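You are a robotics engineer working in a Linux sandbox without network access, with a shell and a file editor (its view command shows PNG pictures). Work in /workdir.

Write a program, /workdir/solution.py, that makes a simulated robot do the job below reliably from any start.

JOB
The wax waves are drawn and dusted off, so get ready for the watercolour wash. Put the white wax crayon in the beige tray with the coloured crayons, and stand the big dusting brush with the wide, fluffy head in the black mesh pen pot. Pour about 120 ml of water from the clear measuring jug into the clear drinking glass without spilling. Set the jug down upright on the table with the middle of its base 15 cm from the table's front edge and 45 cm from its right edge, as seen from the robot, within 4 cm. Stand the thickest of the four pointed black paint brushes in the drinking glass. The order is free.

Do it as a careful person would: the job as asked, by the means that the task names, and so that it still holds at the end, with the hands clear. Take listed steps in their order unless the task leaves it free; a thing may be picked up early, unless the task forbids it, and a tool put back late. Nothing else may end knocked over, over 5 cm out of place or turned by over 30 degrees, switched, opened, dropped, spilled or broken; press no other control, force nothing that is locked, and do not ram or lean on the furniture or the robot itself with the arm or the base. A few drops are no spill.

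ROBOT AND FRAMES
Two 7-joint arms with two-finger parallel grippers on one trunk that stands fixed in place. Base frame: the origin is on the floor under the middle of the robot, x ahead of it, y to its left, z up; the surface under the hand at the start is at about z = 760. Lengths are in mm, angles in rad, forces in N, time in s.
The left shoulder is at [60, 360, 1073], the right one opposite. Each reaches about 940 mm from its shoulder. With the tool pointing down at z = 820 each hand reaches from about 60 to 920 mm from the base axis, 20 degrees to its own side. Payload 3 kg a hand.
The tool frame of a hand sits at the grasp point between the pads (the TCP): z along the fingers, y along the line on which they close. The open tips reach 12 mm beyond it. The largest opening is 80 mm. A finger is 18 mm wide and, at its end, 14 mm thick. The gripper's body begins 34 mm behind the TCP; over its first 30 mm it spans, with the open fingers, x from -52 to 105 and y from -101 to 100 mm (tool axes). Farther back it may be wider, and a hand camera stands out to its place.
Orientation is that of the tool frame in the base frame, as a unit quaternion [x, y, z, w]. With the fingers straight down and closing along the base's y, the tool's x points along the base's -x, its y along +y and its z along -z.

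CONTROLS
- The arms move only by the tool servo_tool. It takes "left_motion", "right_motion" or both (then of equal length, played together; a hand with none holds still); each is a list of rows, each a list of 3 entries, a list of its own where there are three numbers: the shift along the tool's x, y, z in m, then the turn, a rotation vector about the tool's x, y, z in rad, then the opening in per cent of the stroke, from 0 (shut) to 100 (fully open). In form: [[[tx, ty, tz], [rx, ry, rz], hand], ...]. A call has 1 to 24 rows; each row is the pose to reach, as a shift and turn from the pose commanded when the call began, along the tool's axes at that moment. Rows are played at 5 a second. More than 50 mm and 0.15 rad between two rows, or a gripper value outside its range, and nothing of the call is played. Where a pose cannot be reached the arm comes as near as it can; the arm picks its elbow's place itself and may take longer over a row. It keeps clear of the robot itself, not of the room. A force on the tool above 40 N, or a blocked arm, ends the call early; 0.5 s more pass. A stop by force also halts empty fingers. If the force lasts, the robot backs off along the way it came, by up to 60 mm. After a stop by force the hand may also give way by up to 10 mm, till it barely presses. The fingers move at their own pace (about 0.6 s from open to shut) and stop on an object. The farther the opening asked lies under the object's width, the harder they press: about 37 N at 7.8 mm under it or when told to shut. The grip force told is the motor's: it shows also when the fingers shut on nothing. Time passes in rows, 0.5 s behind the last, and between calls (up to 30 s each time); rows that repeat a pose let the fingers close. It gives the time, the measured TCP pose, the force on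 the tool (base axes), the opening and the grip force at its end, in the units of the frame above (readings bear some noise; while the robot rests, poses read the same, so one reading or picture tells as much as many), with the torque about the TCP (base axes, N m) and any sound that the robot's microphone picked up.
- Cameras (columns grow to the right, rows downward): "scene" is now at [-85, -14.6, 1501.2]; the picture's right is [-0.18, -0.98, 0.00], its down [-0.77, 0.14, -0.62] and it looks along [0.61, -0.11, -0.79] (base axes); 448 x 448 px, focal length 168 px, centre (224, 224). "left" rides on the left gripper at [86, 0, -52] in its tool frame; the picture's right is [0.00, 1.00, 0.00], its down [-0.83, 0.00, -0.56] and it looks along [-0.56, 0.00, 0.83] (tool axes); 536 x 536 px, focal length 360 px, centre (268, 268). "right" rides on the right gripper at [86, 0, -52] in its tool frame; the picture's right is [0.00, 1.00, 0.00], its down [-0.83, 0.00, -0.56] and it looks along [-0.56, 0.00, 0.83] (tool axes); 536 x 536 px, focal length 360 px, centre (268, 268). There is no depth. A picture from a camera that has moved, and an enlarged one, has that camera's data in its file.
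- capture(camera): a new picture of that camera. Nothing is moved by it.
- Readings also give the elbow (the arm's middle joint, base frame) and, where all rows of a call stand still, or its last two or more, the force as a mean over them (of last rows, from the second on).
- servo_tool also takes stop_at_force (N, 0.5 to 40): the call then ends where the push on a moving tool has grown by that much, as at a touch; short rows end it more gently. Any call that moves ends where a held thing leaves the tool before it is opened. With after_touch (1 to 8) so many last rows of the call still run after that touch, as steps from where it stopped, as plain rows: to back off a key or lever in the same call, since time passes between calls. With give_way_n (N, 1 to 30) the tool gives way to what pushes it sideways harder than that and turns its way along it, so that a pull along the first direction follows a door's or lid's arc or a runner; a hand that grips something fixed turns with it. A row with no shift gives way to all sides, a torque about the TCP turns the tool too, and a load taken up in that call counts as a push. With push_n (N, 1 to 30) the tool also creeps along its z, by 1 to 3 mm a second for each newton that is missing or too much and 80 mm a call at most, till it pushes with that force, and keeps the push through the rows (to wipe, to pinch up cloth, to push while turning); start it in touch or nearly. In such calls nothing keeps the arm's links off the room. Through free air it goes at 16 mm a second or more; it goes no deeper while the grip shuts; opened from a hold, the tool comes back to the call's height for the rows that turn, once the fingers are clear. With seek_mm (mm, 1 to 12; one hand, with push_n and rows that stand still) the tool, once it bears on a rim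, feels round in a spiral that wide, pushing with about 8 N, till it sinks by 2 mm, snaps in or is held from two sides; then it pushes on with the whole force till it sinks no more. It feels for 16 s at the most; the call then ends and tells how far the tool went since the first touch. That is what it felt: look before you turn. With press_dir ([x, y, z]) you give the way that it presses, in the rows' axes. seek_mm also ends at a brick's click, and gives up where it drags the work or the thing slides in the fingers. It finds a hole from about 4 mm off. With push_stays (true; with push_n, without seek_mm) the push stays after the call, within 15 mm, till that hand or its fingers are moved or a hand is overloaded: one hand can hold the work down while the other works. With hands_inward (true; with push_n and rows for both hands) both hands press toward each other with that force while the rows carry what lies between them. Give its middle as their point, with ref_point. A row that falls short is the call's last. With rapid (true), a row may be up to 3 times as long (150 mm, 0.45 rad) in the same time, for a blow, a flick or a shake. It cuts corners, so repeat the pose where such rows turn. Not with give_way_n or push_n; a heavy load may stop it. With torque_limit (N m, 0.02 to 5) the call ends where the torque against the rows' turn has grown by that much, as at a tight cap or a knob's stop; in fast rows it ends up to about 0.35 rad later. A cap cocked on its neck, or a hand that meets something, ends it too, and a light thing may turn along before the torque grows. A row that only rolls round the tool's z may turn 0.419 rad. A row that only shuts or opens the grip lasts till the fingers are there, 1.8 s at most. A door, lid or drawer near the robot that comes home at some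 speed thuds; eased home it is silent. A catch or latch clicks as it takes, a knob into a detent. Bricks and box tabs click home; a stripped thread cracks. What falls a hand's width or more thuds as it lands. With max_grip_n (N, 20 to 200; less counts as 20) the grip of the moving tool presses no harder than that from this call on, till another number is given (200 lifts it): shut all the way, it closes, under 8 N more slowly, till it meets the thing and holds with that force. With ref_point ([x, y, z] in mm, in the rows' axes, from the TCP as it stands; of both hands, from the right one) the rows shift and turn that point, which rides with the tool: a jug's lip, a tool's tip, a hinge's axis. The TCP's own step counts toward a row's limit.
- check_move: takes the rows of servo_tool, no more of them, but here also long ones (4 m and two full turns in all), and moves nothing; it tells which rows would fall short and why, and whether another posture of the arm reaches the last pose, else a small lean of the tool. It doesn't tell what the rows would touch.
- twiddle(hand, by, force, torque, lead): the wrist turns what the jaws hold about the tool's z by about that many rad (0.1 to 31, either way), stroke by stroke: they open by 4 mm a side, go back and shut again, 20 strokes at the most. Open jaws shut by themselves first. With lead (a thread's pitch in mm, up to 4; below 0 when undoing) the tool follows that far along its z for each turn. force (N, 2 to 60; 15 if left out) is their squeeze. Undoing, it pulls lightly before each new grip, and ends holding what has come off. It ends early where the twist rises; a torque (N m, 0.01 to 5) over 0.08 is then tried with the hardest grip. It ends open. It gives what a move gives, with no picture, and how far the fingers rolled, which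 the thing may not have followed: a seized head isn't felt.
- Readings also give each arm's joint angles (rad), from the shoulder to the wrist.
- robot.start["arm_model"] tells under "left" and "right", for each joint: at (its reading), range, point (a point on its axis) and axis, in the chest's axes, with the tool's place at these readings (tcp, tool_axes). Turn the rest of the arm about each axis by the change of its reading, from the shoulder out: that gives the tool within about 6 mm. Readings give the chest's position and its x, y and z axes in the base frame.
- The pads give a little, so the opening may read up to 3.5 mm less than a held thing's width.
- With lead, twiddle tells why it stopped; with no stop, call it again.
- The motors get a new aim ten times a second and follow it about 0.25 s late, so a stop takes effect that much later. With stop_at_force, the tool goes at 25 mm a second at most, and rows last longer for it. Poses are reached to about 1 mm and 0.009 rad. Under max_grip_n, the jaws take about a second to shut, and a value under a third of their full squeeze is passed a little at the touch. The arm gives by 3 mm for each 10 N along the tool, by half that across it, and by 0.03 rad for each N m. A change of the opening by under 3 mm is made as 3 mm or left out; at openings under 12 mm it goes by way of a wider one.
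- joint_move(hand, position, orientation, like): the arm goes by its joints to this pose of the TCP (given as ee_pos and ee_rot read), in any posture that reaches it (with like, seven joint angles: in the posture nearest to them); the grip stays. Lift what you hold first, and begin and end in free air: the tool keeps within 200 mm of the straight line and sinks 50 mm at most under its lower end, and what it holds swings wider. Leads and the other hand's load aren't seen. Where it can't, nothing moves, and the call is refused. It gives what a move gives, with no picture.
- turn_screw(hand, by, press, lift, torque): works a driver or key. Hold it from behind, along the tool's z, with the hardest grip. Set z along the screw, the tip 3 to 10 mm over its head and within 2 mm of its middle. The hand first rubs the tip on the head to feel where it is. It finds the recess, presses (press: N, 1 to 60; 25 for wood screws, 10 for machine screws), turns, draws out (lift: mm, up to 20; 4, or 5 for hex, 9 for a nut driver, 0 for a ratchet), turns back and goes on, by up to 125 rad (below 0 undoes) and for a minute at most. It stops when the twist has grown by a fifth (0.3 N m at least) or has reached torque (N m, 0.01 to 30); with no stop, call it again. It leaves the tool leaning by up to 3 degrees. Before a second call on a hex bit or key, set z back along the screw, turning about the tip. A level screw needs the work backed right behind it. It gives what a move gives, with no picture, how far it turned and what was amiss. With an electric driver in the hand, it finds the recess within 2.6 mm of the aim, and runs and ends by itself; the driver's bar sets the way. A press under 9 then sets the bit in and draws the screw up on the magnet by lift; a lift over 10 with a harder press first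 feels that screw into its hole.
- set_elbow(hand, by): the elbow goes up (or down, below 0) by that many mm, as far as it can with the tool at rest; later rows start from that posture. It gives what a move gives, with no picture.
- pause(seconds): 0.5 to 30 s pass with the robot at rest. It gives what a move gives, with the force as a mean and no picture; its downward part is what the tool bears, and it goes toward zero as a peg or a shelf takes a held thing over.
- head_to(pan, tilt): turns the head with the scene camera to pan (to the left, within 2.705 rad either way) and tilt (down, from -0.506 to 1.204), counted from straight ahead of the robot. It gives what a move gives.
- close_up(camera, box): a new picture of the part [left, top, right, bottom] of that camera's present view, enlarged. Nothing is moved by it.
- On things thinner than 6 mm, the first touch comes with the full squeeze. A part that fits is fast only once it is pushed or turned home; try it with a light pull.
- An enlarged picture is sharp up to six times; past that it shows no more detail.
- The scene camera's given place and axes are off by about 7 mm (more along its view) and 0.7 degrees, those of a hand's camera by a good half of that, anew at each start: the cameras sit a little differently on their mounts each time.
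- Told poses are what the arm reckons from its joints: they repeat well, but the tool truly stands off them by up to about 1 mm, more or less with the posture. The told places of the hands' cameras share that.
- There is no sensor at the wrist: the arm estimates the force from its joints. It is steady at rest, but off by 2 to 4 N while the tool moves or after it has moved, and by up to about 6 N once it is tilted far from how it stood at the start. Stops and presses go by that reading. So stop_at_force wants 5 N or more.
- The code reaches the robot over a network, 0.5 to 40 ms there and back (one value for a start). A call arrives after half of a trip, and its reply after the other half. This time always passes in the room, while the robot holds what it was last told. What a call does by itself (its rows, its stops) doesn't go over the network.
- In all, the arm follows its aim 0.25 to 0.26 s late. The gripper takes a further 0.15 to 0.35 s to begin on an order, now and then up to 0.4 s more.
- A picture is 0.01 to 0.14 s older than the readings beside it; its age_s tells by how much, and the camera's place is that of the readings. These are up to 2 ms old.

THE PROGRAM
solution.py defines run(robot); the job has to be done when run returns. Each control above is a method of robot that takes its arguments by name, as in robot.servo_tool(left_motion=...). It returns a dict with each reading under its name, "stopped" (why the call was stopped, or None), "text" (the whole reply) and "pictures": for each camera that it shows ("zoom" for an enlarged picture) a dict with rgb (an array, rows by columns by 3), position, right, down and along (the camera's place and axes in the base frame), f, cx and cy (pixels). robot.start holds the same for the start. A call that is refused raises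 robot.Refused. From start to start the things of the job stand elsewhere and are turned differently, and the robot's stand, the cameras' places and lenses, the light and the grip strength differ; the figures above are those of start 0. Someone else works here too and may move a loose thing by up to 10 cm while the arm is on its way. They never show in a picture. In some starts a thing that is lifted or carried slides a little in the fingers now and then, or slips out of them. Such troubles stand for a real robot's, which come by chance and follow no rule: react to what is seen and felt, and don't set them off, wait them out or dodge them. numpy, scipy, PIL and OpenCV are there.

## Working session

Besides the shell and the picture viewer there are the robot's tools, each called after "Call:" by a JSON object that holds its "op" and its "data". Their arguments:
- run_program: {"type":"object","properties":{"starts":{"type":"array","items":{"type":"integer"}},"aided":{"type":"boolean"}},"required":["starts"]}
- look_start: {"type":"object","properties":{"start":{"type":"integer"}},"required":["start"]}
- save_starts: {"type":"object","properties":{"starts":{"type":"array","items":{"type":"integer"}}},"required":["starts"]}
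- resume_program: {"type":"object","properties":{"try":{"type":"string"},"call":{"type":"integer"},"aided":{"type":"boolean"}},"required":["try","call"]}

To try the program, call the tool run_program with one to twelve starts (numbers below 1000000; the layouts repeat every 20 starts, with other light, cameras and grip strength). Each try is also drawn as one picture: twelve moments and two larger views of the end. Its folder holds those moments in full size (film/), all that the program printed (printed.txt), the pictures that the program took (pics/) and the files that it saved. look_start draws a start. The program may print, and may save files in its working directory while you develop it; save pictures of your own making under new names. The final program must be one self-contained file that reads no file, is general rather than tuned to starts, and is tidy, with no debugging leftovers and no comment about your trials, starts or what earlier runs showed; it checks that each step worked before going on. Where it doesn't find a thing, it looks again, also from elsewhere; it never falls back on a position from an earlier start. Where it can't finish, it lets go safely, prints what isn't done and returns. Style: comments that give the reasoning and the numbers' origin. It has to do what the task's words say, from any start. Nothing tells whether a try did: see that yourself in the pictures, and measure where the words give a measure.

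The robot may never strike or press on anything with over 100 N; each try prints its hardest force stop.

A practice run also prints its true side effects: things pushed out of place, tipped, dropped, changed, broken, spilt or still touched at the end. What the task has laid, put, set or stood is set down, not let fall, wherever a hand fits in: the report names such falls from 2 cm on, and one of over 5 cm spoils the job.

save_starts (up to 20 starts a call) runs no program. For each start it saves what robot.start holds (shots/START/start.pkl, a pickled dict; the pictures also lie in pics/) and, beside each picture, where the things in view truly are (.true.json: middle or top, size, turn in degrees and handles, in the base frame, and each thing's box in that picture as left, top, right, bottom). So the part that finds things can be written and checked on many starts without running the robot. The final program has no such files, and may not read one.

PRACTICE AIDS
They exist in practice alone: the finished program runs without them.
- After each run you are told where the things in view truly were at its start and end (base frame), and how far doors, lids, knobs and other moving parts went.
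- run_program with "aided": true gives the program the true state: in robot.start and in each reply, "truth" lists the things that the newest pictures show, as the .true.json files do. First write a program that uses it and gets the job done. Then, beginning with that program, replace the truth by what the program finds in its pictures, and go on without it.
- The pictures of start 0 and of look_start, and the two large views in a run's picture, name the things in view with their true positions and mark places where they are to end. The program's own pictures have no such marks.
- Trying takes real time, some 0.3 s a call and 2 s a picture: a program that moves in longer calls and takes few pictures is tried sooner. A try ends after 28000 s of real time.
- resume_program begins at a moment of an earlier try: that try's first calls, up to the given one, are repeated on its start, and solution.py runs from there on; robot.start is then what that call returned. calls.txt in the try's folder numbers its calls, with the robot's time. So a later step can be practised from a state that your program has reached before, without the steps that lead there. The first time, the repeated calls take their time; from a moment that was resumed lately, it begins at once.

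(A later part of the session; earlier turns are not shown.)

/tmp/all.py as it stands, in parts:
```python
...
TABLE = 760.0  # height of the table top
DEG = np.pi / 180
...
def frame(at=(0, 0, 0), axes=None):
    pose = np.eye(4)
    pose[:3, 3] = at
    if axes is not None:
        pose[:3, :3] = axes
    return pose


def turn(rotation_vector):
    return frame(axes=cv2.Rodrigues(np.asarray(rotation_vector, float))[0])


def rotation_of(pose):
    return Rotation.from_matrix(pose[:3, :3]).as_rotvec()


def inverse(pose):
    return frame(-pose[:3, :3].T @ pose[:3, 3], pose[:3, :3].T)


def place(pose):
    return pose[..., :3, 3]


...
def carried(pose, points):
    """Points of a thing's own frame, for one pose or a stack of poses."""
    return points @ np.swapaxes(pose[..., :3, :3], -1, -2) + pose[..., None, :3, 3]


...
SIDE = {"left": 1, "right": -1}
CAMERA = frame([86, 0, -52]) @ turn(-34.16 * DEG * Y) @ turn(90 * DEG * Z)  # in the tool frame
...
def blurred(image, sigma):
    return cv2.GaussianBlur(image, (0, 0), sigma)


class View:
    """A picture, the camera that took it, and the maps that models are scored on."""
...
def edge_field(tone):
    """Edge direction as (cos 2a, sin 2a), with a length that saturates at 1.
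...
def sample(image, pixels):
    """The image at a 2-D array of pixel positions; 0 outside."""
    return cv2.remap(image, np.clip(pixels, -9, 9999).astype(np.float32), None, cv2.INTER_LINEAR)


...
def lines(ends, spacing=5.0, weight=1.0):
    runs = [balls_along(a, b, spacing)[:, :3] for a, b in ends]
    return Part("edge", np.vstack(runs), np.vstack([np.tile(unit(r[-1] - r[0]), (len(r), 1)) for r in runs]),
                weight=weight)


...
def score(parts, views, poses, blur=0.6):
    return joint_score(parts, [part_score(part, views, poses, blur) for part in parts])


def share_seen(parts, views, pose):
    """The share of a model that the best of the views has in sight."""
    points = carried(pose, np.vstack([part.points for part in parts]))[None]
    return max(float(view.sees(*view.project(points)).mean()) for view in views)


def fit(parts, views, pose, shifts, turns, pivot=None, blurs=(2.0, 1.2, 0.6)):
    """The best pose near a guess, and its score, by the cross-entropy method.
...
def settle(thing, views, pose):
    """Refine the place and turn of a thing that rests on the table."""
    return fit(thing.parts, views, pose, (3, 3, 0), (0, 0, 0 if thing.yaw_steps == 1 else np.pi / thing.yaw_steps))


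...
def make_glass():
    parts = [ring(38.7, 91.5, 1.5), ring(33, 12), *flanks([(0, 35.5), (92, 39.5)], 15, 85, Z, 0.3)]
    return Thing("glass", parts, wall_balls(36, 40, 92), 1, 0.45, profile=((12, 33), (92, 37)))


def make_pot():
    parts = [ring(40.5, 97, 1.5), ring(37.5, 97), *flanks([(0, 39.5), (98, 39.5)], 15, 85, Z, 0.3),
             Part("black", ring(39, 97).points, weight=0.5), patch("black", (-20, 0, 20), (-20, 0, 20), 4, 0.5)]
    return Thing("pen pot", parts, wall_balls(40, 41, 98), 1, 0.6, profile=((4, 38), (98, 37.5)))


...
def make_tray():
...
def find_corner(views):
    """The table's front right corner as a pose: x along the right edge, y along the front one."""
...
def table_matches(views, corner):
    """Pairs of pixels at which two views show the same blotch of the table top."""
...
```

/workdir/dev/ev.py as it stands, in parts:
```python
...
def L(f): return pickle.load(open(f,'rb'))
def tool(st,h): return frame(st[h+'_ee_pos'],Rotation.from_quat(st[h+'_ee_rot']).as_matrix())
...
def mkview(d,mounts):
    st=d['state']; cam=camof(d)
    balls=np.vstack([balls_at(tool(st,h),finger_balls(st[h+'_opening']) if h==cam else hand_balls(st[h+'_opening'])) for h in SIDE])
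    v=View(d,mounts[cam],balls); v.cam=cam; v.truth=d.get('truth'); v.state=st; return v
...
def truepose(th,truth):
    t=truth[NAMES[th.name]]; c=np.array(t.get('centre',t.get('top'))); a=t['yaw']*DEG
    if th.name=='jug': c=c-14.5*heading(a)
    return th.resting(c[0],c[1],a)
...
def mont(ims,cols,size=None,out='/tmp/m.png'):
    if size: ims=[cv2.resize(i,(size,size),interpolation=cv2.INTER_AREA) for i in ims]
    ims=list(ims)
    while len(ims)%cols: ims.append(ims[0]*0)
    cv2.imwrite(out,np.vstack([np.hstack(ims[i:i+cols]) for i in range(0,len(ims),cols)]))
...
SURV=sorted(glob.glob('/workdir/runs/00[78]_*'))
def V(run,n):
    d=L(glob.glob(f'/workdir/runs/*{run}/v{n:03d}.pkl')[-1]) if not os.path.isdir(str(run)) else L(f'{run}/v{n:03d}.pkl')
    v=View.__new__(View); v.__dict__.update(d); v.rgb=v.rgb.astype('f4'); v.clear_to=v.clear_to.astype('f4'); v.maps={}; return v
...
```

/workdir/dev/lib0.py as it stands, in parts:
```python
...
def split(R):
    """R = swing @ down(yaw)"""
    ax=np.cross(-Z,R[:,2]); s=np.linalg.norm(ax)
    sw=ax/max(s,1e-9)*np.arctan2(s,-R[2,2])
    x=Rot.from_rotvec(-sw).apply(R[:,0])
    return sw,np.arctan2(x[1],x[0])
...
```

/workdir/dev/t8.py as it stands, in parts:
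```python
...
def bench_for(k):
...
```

View /tmp/m.png

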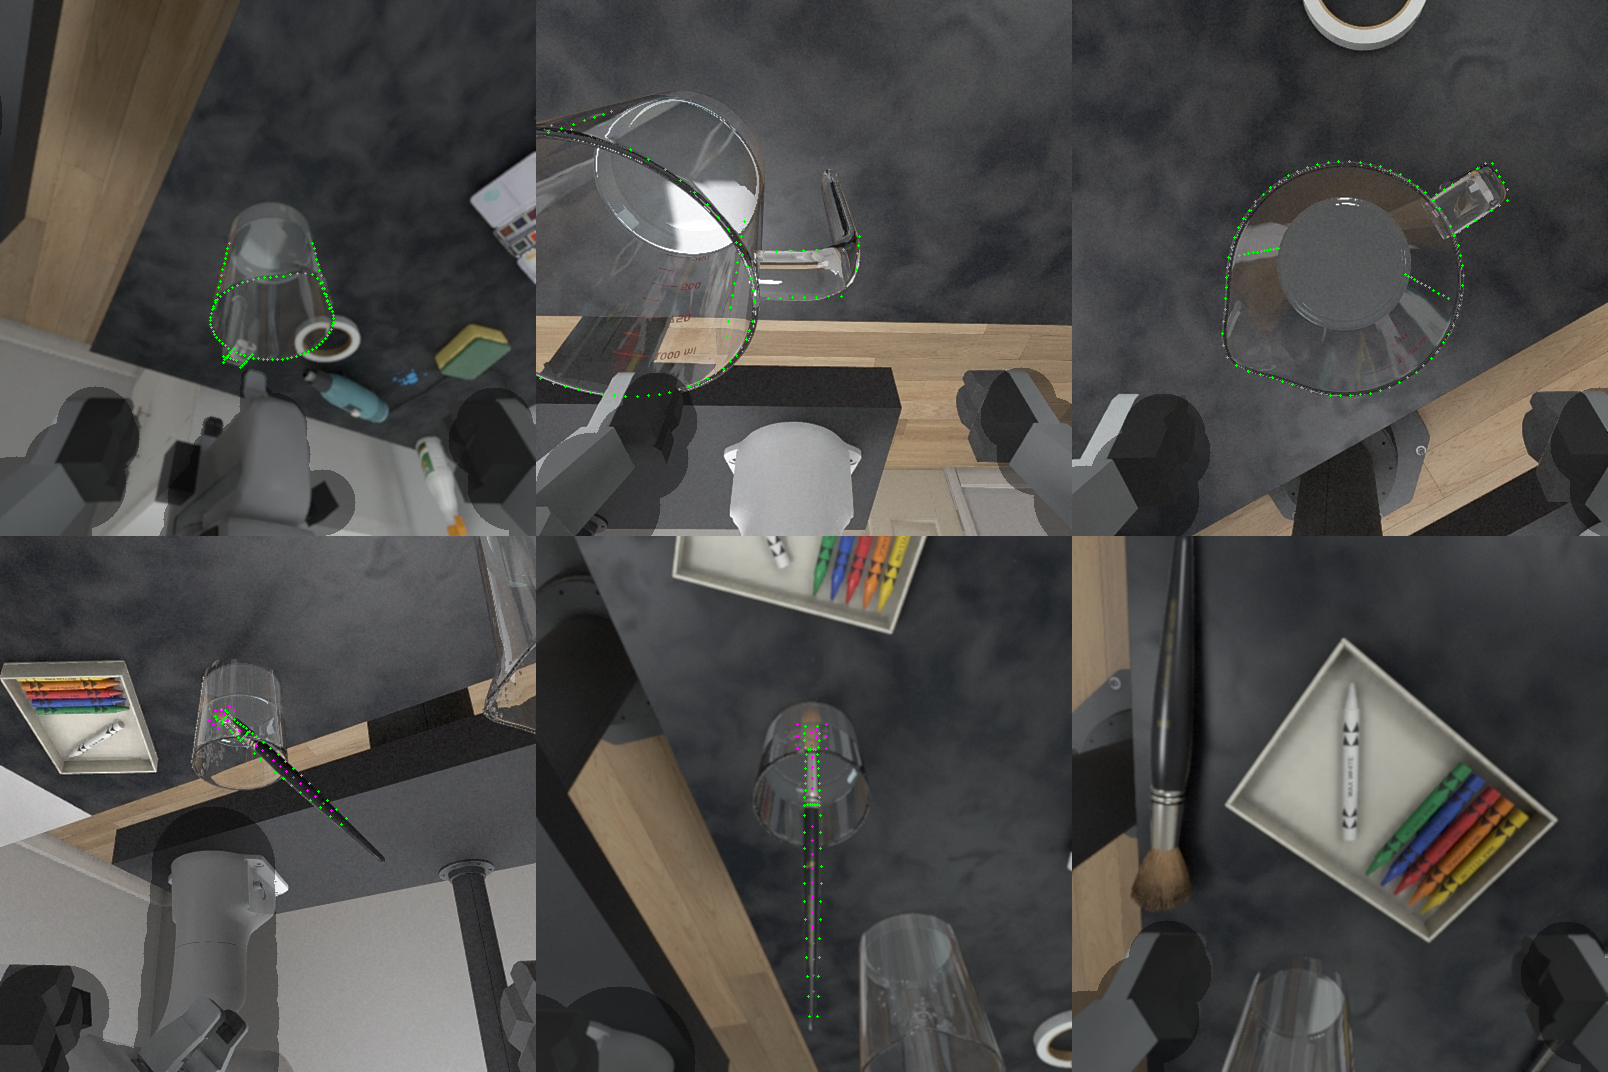

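```bash
cd /workdir/dev; cat > tmp_b.py <<'EOF'
from ev import *
for k in range(6):
    s=L(f'/workdir/shots/{k}/start.pkl'); out=''
    for h in SIDE:
        p=s['pictures'][h]; told=frame(p['position'],np.column_stack([p[k] for k in ('right','down','along')]))
        e=inverse(tool(s,h)@CAMERA)@told; out+=f"{place(e)} {rotation_of(e)/DEG} {p['f']:.1f} {p['cx']} "
    print(out)
ims=[]
for k in range(10):
    s=L(f'/workdir/shots/{k}/start.pkl')
    ims+= [cv2.resize(np.ascontiguousarray(s['pictures'][h]['rgb'][:,:,::-1]),(536,536))[370:] for h in SIDE][:1]
for r,n in (('start40',0),('start40',1)): ims.append(V(r,n).rgb[370:,:,::-1].astype('u1'))
mont(ims,3)
EOF
python tmp_b.py
```

```text
[0.63 0.22 0.03] [-0.03 -0.01 -0.12] 359.6 268.0 [-0.6  -0.77 -0.28] [ 0.02  0.03 -0.1 ] 359.6 268.0 
[ 0.63 -0.49 -0.7 ] [-0.11  0.13  0.09] 359.6 268.0 [-1.   -0.11 -0.2 ] [-0.09  0.09  0.08] 359.6 268.0 
[ 0.8  -0.16 -0.47] [ 0.05 -0.09 -0.02] 359.6 268.0 [-0.5  -0.43 -0.08] [-0.   -0.11 -0.04] 359.6 268.0 
[ 0.2  -1.35 -1.04] [-0.07 -0.01 -0.09] 359.6 268.0 [0.   0.25 0.17] [-0.02 -0.01 -0.05] 359.6 268.0 
[-0.1  -0.75 -0.14] [-0.01  0.07 -0.07] 359.6 268.0 [ 0.3  -0.17  0.25] [-0.04  0.04 -0.03] 359.6 268.0 
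[-0.97 -0.26 -0.33] [-0.08  0.06 -0.07] 359.6 268.0 [ 0.7  -0.77 -0.28] [-0.11  0.06 -0.08] 359.6 268.0 
```

View /tmp/m.png

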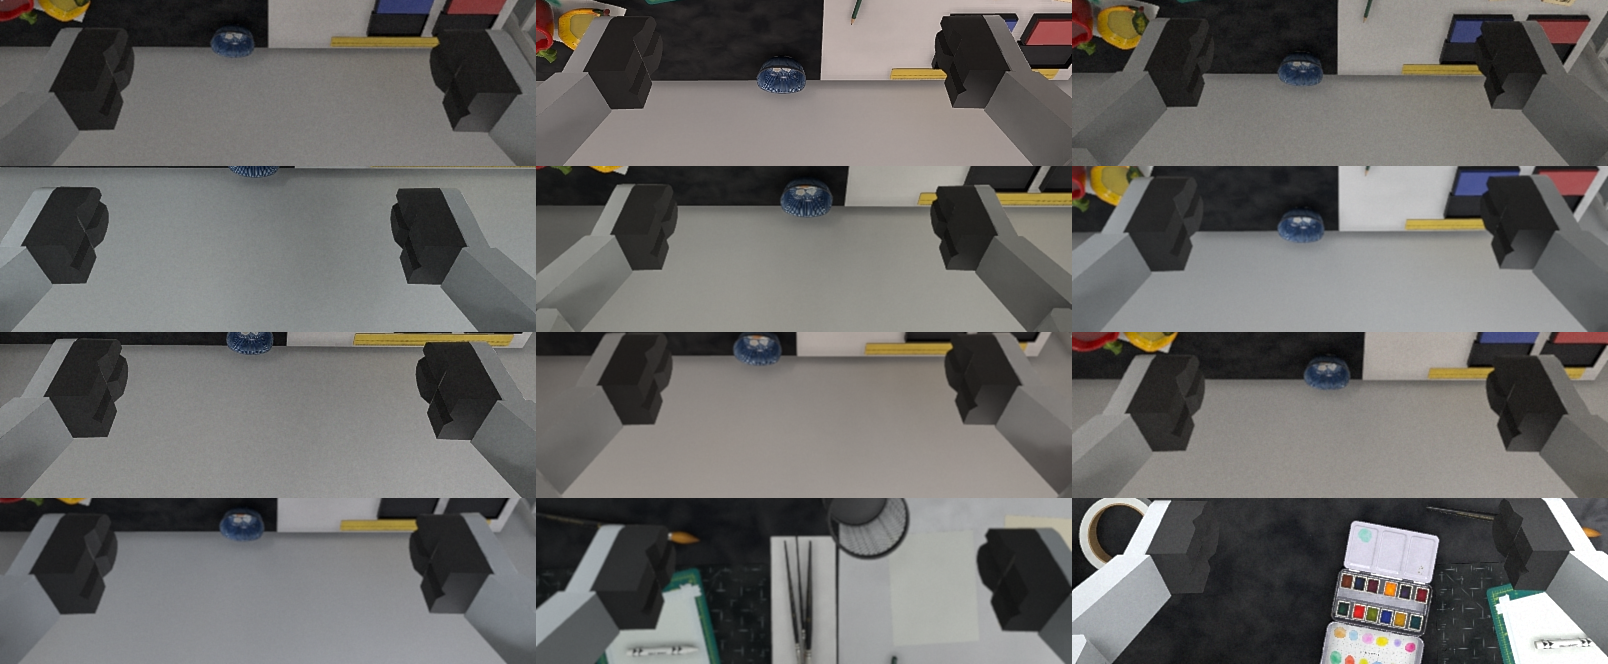

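```bash
cd /workdir/dev; cat > tmp_a.py <<'EOF'
from ev import *
ims=[16*np.sqrt(np.float32(L(f'/workdir/shots/{k}/start.pkl')['pictures'][h]['rgb']).mean(-1)) for k in range(20) for h in SIDE]
E=[edge_field(i) for i in ims]
uu,vv=np.meshgrid(np.r_[20:150,386:516],np.arange(380,520)); U=np.dstack([uu,vv])-267.5
def warp(p,U=U): return (U*(1+p[2]/200)+U[...,::-1]*[-1,1]*p[3]/200+p[:2]+267.5)
from scipy.optimize import minimize
ref=sample(E[8],warp(np.zeros(4))); P=np.zeros((40,4))
for it in range(2):
    for i,e in enumerate(E):
        for s in ((4,2,1) if it==0 else (1,.5)):
            eb=blurred(e,s); f=lambda p:-(sample(eb,warp(p))*ref).sum()
            if s==4: P[i]=min((np.array([a,b-c,c,0.]) for a in range(-24,25,4) for b in range(-24,25,4) for c in range(-16,17,4)),key=f)
            P[i]=minimize(f,P[i],method='Nelder-Mead',options=dict(initial_simplex=P[i]+np.vstack([np.zeros(4),np.eye(4)*s]),xatol=.05,fatol=.5)).x
    P-=P.mean(0); ref=np.mean([sample(e,warp(p)) for e,p in zip(E,P)],0)
print(P.std(0))
S=5; uu,vv=np.meshgrid(np.arange(0,160,1/S),np.arange(370,536,1/S)); U=np.dstack([uu,vv])-267.5
a=0;e=0
for i,p in enumerate(P):
    for sx in (1,-1):
        a=a+sample(ims[i],warp(p,U*[sx,1]))/80; e=e+sample(E[i],warp(p,U*[sx,1]))*[1,sx]/80
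e=np.linalg.norm(e,axis=-1)
im=np.hstack([np.clip((a-60)*1.8,0,255),np.clip(e*200,0,255)]).astype('u1'); im=cv2.cvtColor(im,8)
for x in (-9,9):
  for y in (-40,-54):
    for z in (12,-8):
        c=carried(inverse(CAMERA),np.array([[x,y,z]],float))[0]; u=(267.5+360*c[:2]/c[2]-[0,370])*S
        cv2.circle(im,tuple(u.astype(int)),3,(0,255,0),-1); cv2.putText(im,f'{x},{y},{z}',tuple(u.astype(int)),0,.4,(0,255,255))
cv2.imwrite('/tmp/m.png',im)
EOF
python tmp_a.py
```

```text
[ 9.96 11.25 10.66  1.54]
```

View /tmp/m.png

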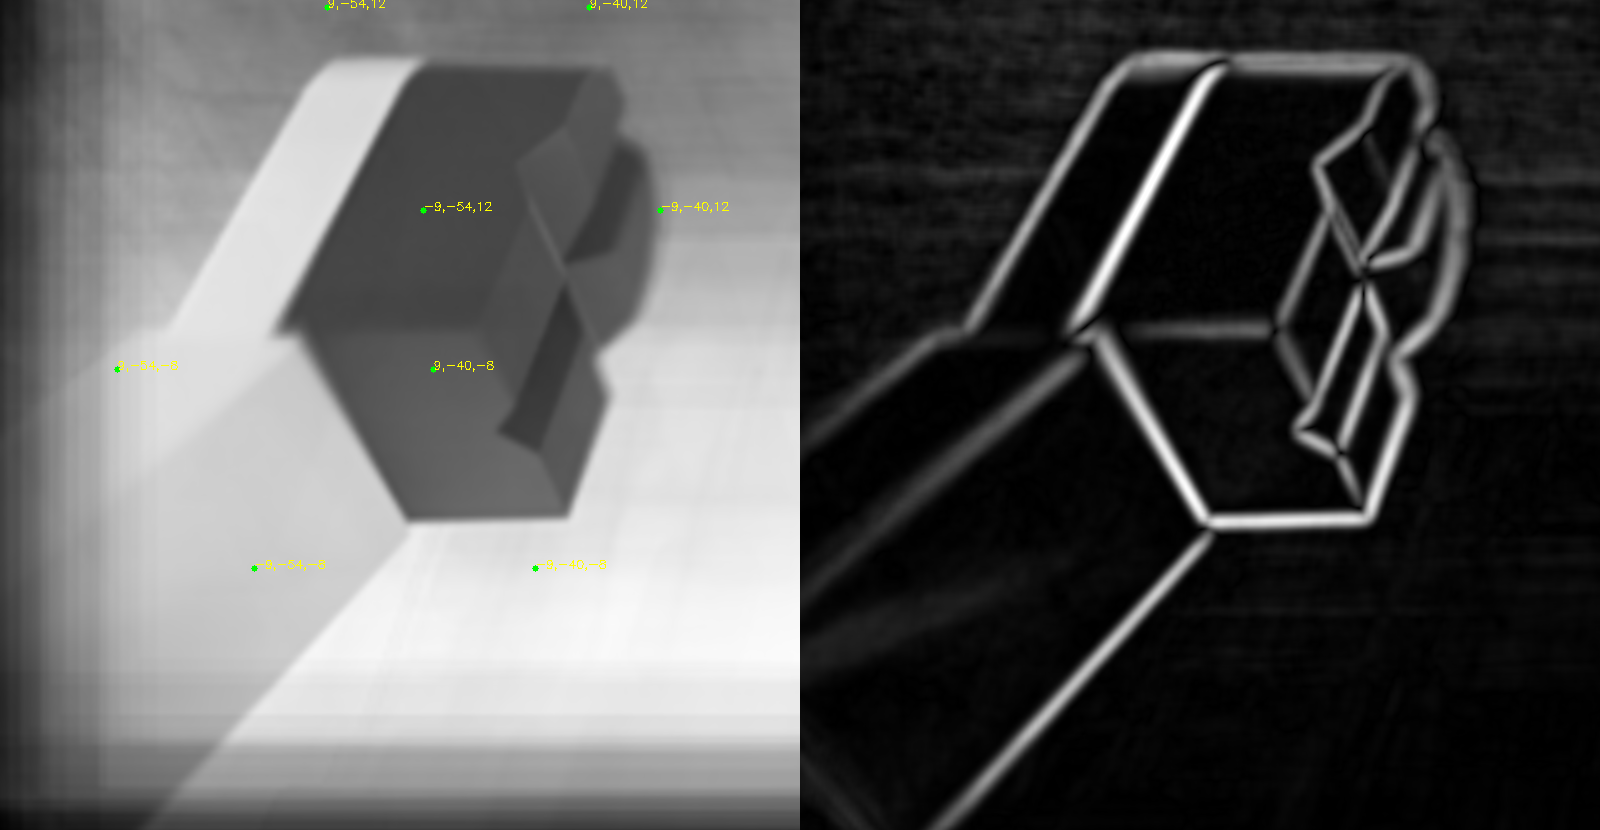

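```bash
cd /workdir/dev; cat > tmp_b.py <<'EOF'
from ev import *
def bp(u,v,x):
    d=CAMERA[:3,:3]@np.array([(u/5-267.5)/359.6,(v/5+370-267.5)/359.6,1]); o=place(CAMERA); return (o+d*(x-o[0])/d[0]).round(1).tolist()
for n,a in dict(A=(327,60,9),B=(600,64,9),C=(170,328,9),D=(417,66,9),E=(278,330,9),E2=(298,332,9),F=(408,522,-9),G=(568,518,-9),H=(610,400,-9),F2=(410,537,-9),I=(200,760,-9)).items(): print(n,bp(*a))
EOF
python tmp_b.py
```

```text
A [9.0, -52.5, 8.5]
B [9.0, -38.2, 8.3]
C [9.0, -52.7, -6.1]
D [9.0, -47.6, 8.2]
E [9.0, -47.8, -6.2]
E2 [9.0, -46.9, -6.3]
F [-9.0, -47.3, -5.8]
G [-9.0, -39.3, -5.6]
H [-9.0, -39.2, 0.5]
F2 [-9.0, -46.9, -6.5]
I [-9.0, -52.4, -16.4]
```

```bash
cd /workdir/dev; cat > t10.py <<'EOF'
from ev import *
import copy
OUT=[([9,-52.5,8.4],[9,-39,8.4]),([9,-52.6,8],[9,-52.6,-6]),([9,-47.7,8],[9,-47.7,-6]),([9,-46.9,-6.3],[-9,-47.3,-5.8]),([-9,-47.3,-5.8],[-9,-39.3,-5.6]),([-9,-39.3,-5.6],[-9,-39.3,.5]),([-9,-46.9,-6.5],[-9,-52.4,-16.4])]
FP=[lines(np.array(OUT)*[1,s,1],1.0) for s in (1,-1)]
def project(self,points):
    camera=self.told@frame(self.mount[:3])@turn(self.mount[3:6]); local=(points-place(camera))@camera[:3,:3]
    n=local[...,:2]/np.maximum(local[...,2:],1e-3)
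    return self.centre+self.f*(1+self.mount[6])*n*(1+self.mount[7]*np.minimum(2,(n*n).sum(-1,keepdims=True))),local[...,2]
def on_table(self,pixels):
    camera=self.told@frame(self.mount[:3])@turn(self.mount[3:6]); n=m=(pixels-self.centre)/self.f/(1+self.mount[6])
    for _ in range(3): n=m/(1+self.mount[7]*(n*n).sum(-1,keepdims=True))
    rays=np.column_stack([n,np.ones(len(n))])@camera[:3,:3].T
    return place(camera)+rays*(TABLE-camera[2,3])/rays[:,2:]
View.project,View.on_table=project,on_table
TIPS=np.array([[0,-47,0],[0,47,0.]])
def fingers(views):
    own=[copy.copy(v) for v in views]
    for v in own: v.told=CAMERA; v.clear_to=v.clear_to*0+3000
    poses=np.array([CAMERA@frame(s)@inverse(CAMERA) for s in itertools.product(np.arange(-10,11,1.),np.arange(-10,11,1.),np.arange(-15,16,1.5))])
    g=poses[score(FP,own,poses,.6).argmax()]
    p,s=fit(FP,own,g,(.7,.7,1),(0,0,.4*DEG),CAMERA,(.5,.3,.15))
    return own[0],own[0].project(carried(p,TIPS))[0],s
def calib(mounts,views,corner,fing,sp):
    spread=np.tile(sp,2)
    def misfit(values,matches):
        for m,v in zip(mounts,np.split(values*spread,2)): m[:]=v
        g=np.vstack([a.on_table(h)-b.on_table(t) for a,h,b,t in matches])[:,:2] if matches else np.zeros((1,2))
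        g/=(1+(g**2).sum(1,keepdims=True))**.35
        return np.concatenate([g.ravel(),values]+[(v.project(TIPS)[0]-px).ravel() for v,px,s in fing])
    values=np.zeros(len(spread))
    for it in range(3):
        ma=table_matches(views,corner) if it else []
        values=least_squares(misfit,values,args=(ma,),max_nfev=25).x; misfit(values,ma)
if __name__=='__main__':
  res={}
  for r in SURV[int(sys.argv[1])::2]:
    m={k:np.zeros(8) for k in ('left','right','scene')}; allv=[mkview(L(f),m) for f in sorted(glob.glob(r+'/[01]?_*.pkl'))]; vs=allv[:6]
    c,s=find_corner(vs); t=time.time(); F=[fingers([v for v in vs if v.cam==h]) for h in SIDE]
    out=f'{r[-2:]} {F[0][2]:.2f} {F[1][2]:.2f} {time.time()-t:.0f}s'
    tr={}
    for v in allv: tr.update({k:x for k,x in v.truth.items() if 'centre' in x})
    for name,fing,sp in (('old',[],[4,4,5]+[.4*DEG]*3+[1e-6]*2),('fing',F,[4,4,5]+[.4*DEG]*3+[1e-6]*2),('f',F,[4,4,5]+[.4*DEG]*3+[.01,1e-6]),('fk',F,[4,4,5]+[.4*DEG]*3+[.01,.02])):
        calib([m[k] for k in SIDE],vs,c,fing,sp); E=[]
        for th in (make_pot(),make_glass(),make_tray()):
            tp=truepose(th,tr)
            for v in allv:
                if v.cam!='scene' and share_seen(th.parts,[v],tp)>.95:
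                    p,s=settle(th,[v],tp)
                    if s>th.least_score: E.append(np.linalg.norm(place(p)-place(tp)))
        out+=f' | {name} {np.mean(E):.1f} {np.max(E):.1f}'+(f' {np.r_[m["left"][6:],m["right"][6:]]*100}' if name=='fk' else '')
        res.setdefault(name,[]).append(np.mean(E))
    print(out,flush=True)
  print({k:np.mean(v).round(2) for k,v in res.items()})
EOF
(OMP_NUM_THREADS=1 python t10.py 0 > /tmp/o0 2>&1 & OMP_NUM_THREADS=1 python t10.py 1 >/tmp/o1 2>&1; wait); cat /tmp/o0 /tmp/o1
```

```text
20 0.57 0.60 3s | old 2.0 4.6 | fing 1.7 3.6 | f 1.8 3.5 | fk 1.8 4.7 [ 0.22 -1.31 -0.22 -0.82]
22 0.64 0.61 3s | old 1.7 3.5 | fing 1.7 3.7 | f 1.8 3.8 | fk 1.9 3.8 [-0.43  0.09 -0.66  0.07]
24 0.58 0.59 4s | old 1.1 1.5 | fing 1.2 1.7 | f 1.0 1.6 | fk 1.0 1.5 [-0.52  0.17 -0.47 -0.07]
26 0.57 0.63 3s | old 1.5 2.5 | fing 1.1 2.0 | f 1.0 1.9 | fk 1.1 1.8 [-0.29 -0.19 -0.    0.68]
28 0.62 0.57 3s | old 1.3 2.9 | fing 1.5 3.4 | f 1.5 3.3 | fk 1.6 3.3 [-0.44  0.3  -0.86 -0.2 ]
30 0.56 0.63 3s | old 1.5 3.4 | fing 1.6 3.3 | f 1.8 3.5 | fk 1.8 3.4 [-0.78 -0.03 -0.93 -0.15]
32 0.56 0.60 3s | old 0.9 1.6 | fing 1.1 1.7 | f 1.1 1.7 | fk 1.1 1.6 [-0.55 -0.08 -0.68 -0.02]
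36 0.62 0.58 3s | old 2.1 3.9 | fing 2.0 3.4 | f 2.0 3.4 | fk 1.9 3.2 [-0.3   0.54  0.01  0.15]
{'old': np.float64(1.51), 'fing': np.float64(1.47), 'f': np.float64(1.51), 'fk': np.float64(1.52)}
21 0.59 0.60 3s | old 0.9 1.9 | fing 1.1 1.9 | f 1.3 1.9 | fk 1.3 2.0 [-0.59 -0.14 -0.62  0.1 ]
23 0.66 0.62 3s | old 1.8 3.0 | fing 1.7 2.8 | f 1.6 2.7 | fk 1.6 2.7 [-0.34  0.15 -0.4   0.08]
25 0.58 0.60 3s | old 4.1 8.0 | fing 3.4 6.7 | f 3.5 7.0 | fk 3.6 7.1 [ 0.94 -0.4  -0.19  0.49]
27 0.63 0.61 3s | old 1.9 3.6 | fing 2.2 3.9 | f 2.1 3.8 | fk 2.3 3.9 [-0.18 -0.62 -0.39  0.18]
29 0.60 0.59 3s | old 1.0 2.1 | fing 1.1 2.5 | f 1.1 2.3 | fk 1.1 2.2 [-0.34 -0.62 -0.47 -0.66]
31 0.57 0.57 3s | old 1.9 3.4 | fing 1.8 3.3 | f 1.7 3.1 | fk 1.7 3.1 [-0.4   0.18 -0.4   0.16]
34 0.54 0.60 3s | old 1.8 2.5 | fing 1.8 3.5 | f 1.8 2.4 | fk 1.8 2.9 [-1.1   0.55 -0.67 -0.48]
38 0.58 0.64 3s | old 1.2 2.4 | fing 1.3 2.7 | f 1.5 2.4 | fk 1.5 2.4 [-0.41 -0.2  -0.92  0.16]
{'old': np.float64(1.82), 'fing': np.float64(1.8), 'f': np.float64(1.81), 'fk': np.float64(1.86)}
```

```bash
cd /workdir/dev; cat > tmp_a.py <<'EOF'
from t10 import *
from t8 import bench_for
for run in ('start40','start51'):
    b=bench_for(int(run[5:])%20); m={k:np.zeros(8) for k in SIDE}
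    allv=[V(run,n) for n in range(22)]
    for v in allv: v.mount=m[v.cam]
    vs=allv[:7]; F=[fingers([v for v in vs if v.cam==h]) for h in SIDE]
    for name,fing,sp in (('old',[],[4,4,5]+[.4*DEG]*3+[1e-6]*2),('fing',F,[4,4,5]+[.4*DEG]*3+[1e-6]*2),('fk',F,[4,4,5]+[.4*DEG]*3+[.01,.02])):
        calib([m[k] for k in SIDE],vs,b.corner,fing,sp); E=[]
        for th in (b.pot,b.glass,b.tray,b.jug):
            for v in allv[:21 if th is not b.tray else 10]:
                if share_seen(th.parts,[v],th.pose)>.9 and (th is not b.jug or v.n<19):
                    p,s=settle(th,[v],th.pose)
                    if s>th.least_score: E.append(np.linalg.norm(place(p)-place(th.pose)))
        ma=table_matches(vs,b.corner); g=np.vstack([a.on_table(h)-c.on_table(k) for a,h,c,k in ma])
        print(run,name,f'{np.mean(E):.1f} {np.max(E):.1f} res {np.median(np.linalg.norm(g,axis=1)):.2f}',*[np.r_[x[:3],x[3:6]/DEG,x[6:]*100] for x in m.values()])
EOF
python tmp_a.py
```

```text
start40 old 2.3 4.7 res 0.69 [-6.84 -0.52  9.68 -0.06  0.16 -0.28  0.   -0.  ] [-8.74  0.59  1.01 -0.34  0.3   0.72 -0.   -0.  ]
start40 fing 2.1 5.4 res 0.90 [-6.1  -0.71 10.11 -0.07  0.09 -0.3   0.   -0.  ] [-3.92  2.85  0.39 -0.07 -0.23  0.63 -0.   -0.  ]
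start40 fk 2.0 5.4 res 0.83 [-6.18 -0.78 10.24 -0.09  0.1  -0.3   0.17 -0.63] [-3.8   3.05  1.32 -0.06 -0.25  0.62 -0.19 -0.56]
start51 old 1.6 3.0 res 0.40 [ 3.25  3.24  2.12 -0.31 -0.14  0.31  0.    0.  ] [-1.77 -1.14  1.52 -0.06  0.04 -0.25  0.   -0.  ]
start51 fing 1.6 3.1 res 0.47 [ 2.63  3.68  1.9  -0.28 -0.07  0.33 -0.   -0.  ] [-1.    0.89  1.3   0.17 -0.06 -0.26 -0.   -0.  ]
start51 fk 1.6 3.3 res 0.48 [ 2.53  4.32  3.13 -0.2  -0.05  0.33 -0.38  0.07] [-0.96  1.1   1.79  0.18 -0.07 -0.26 -0.17  0.08]
```

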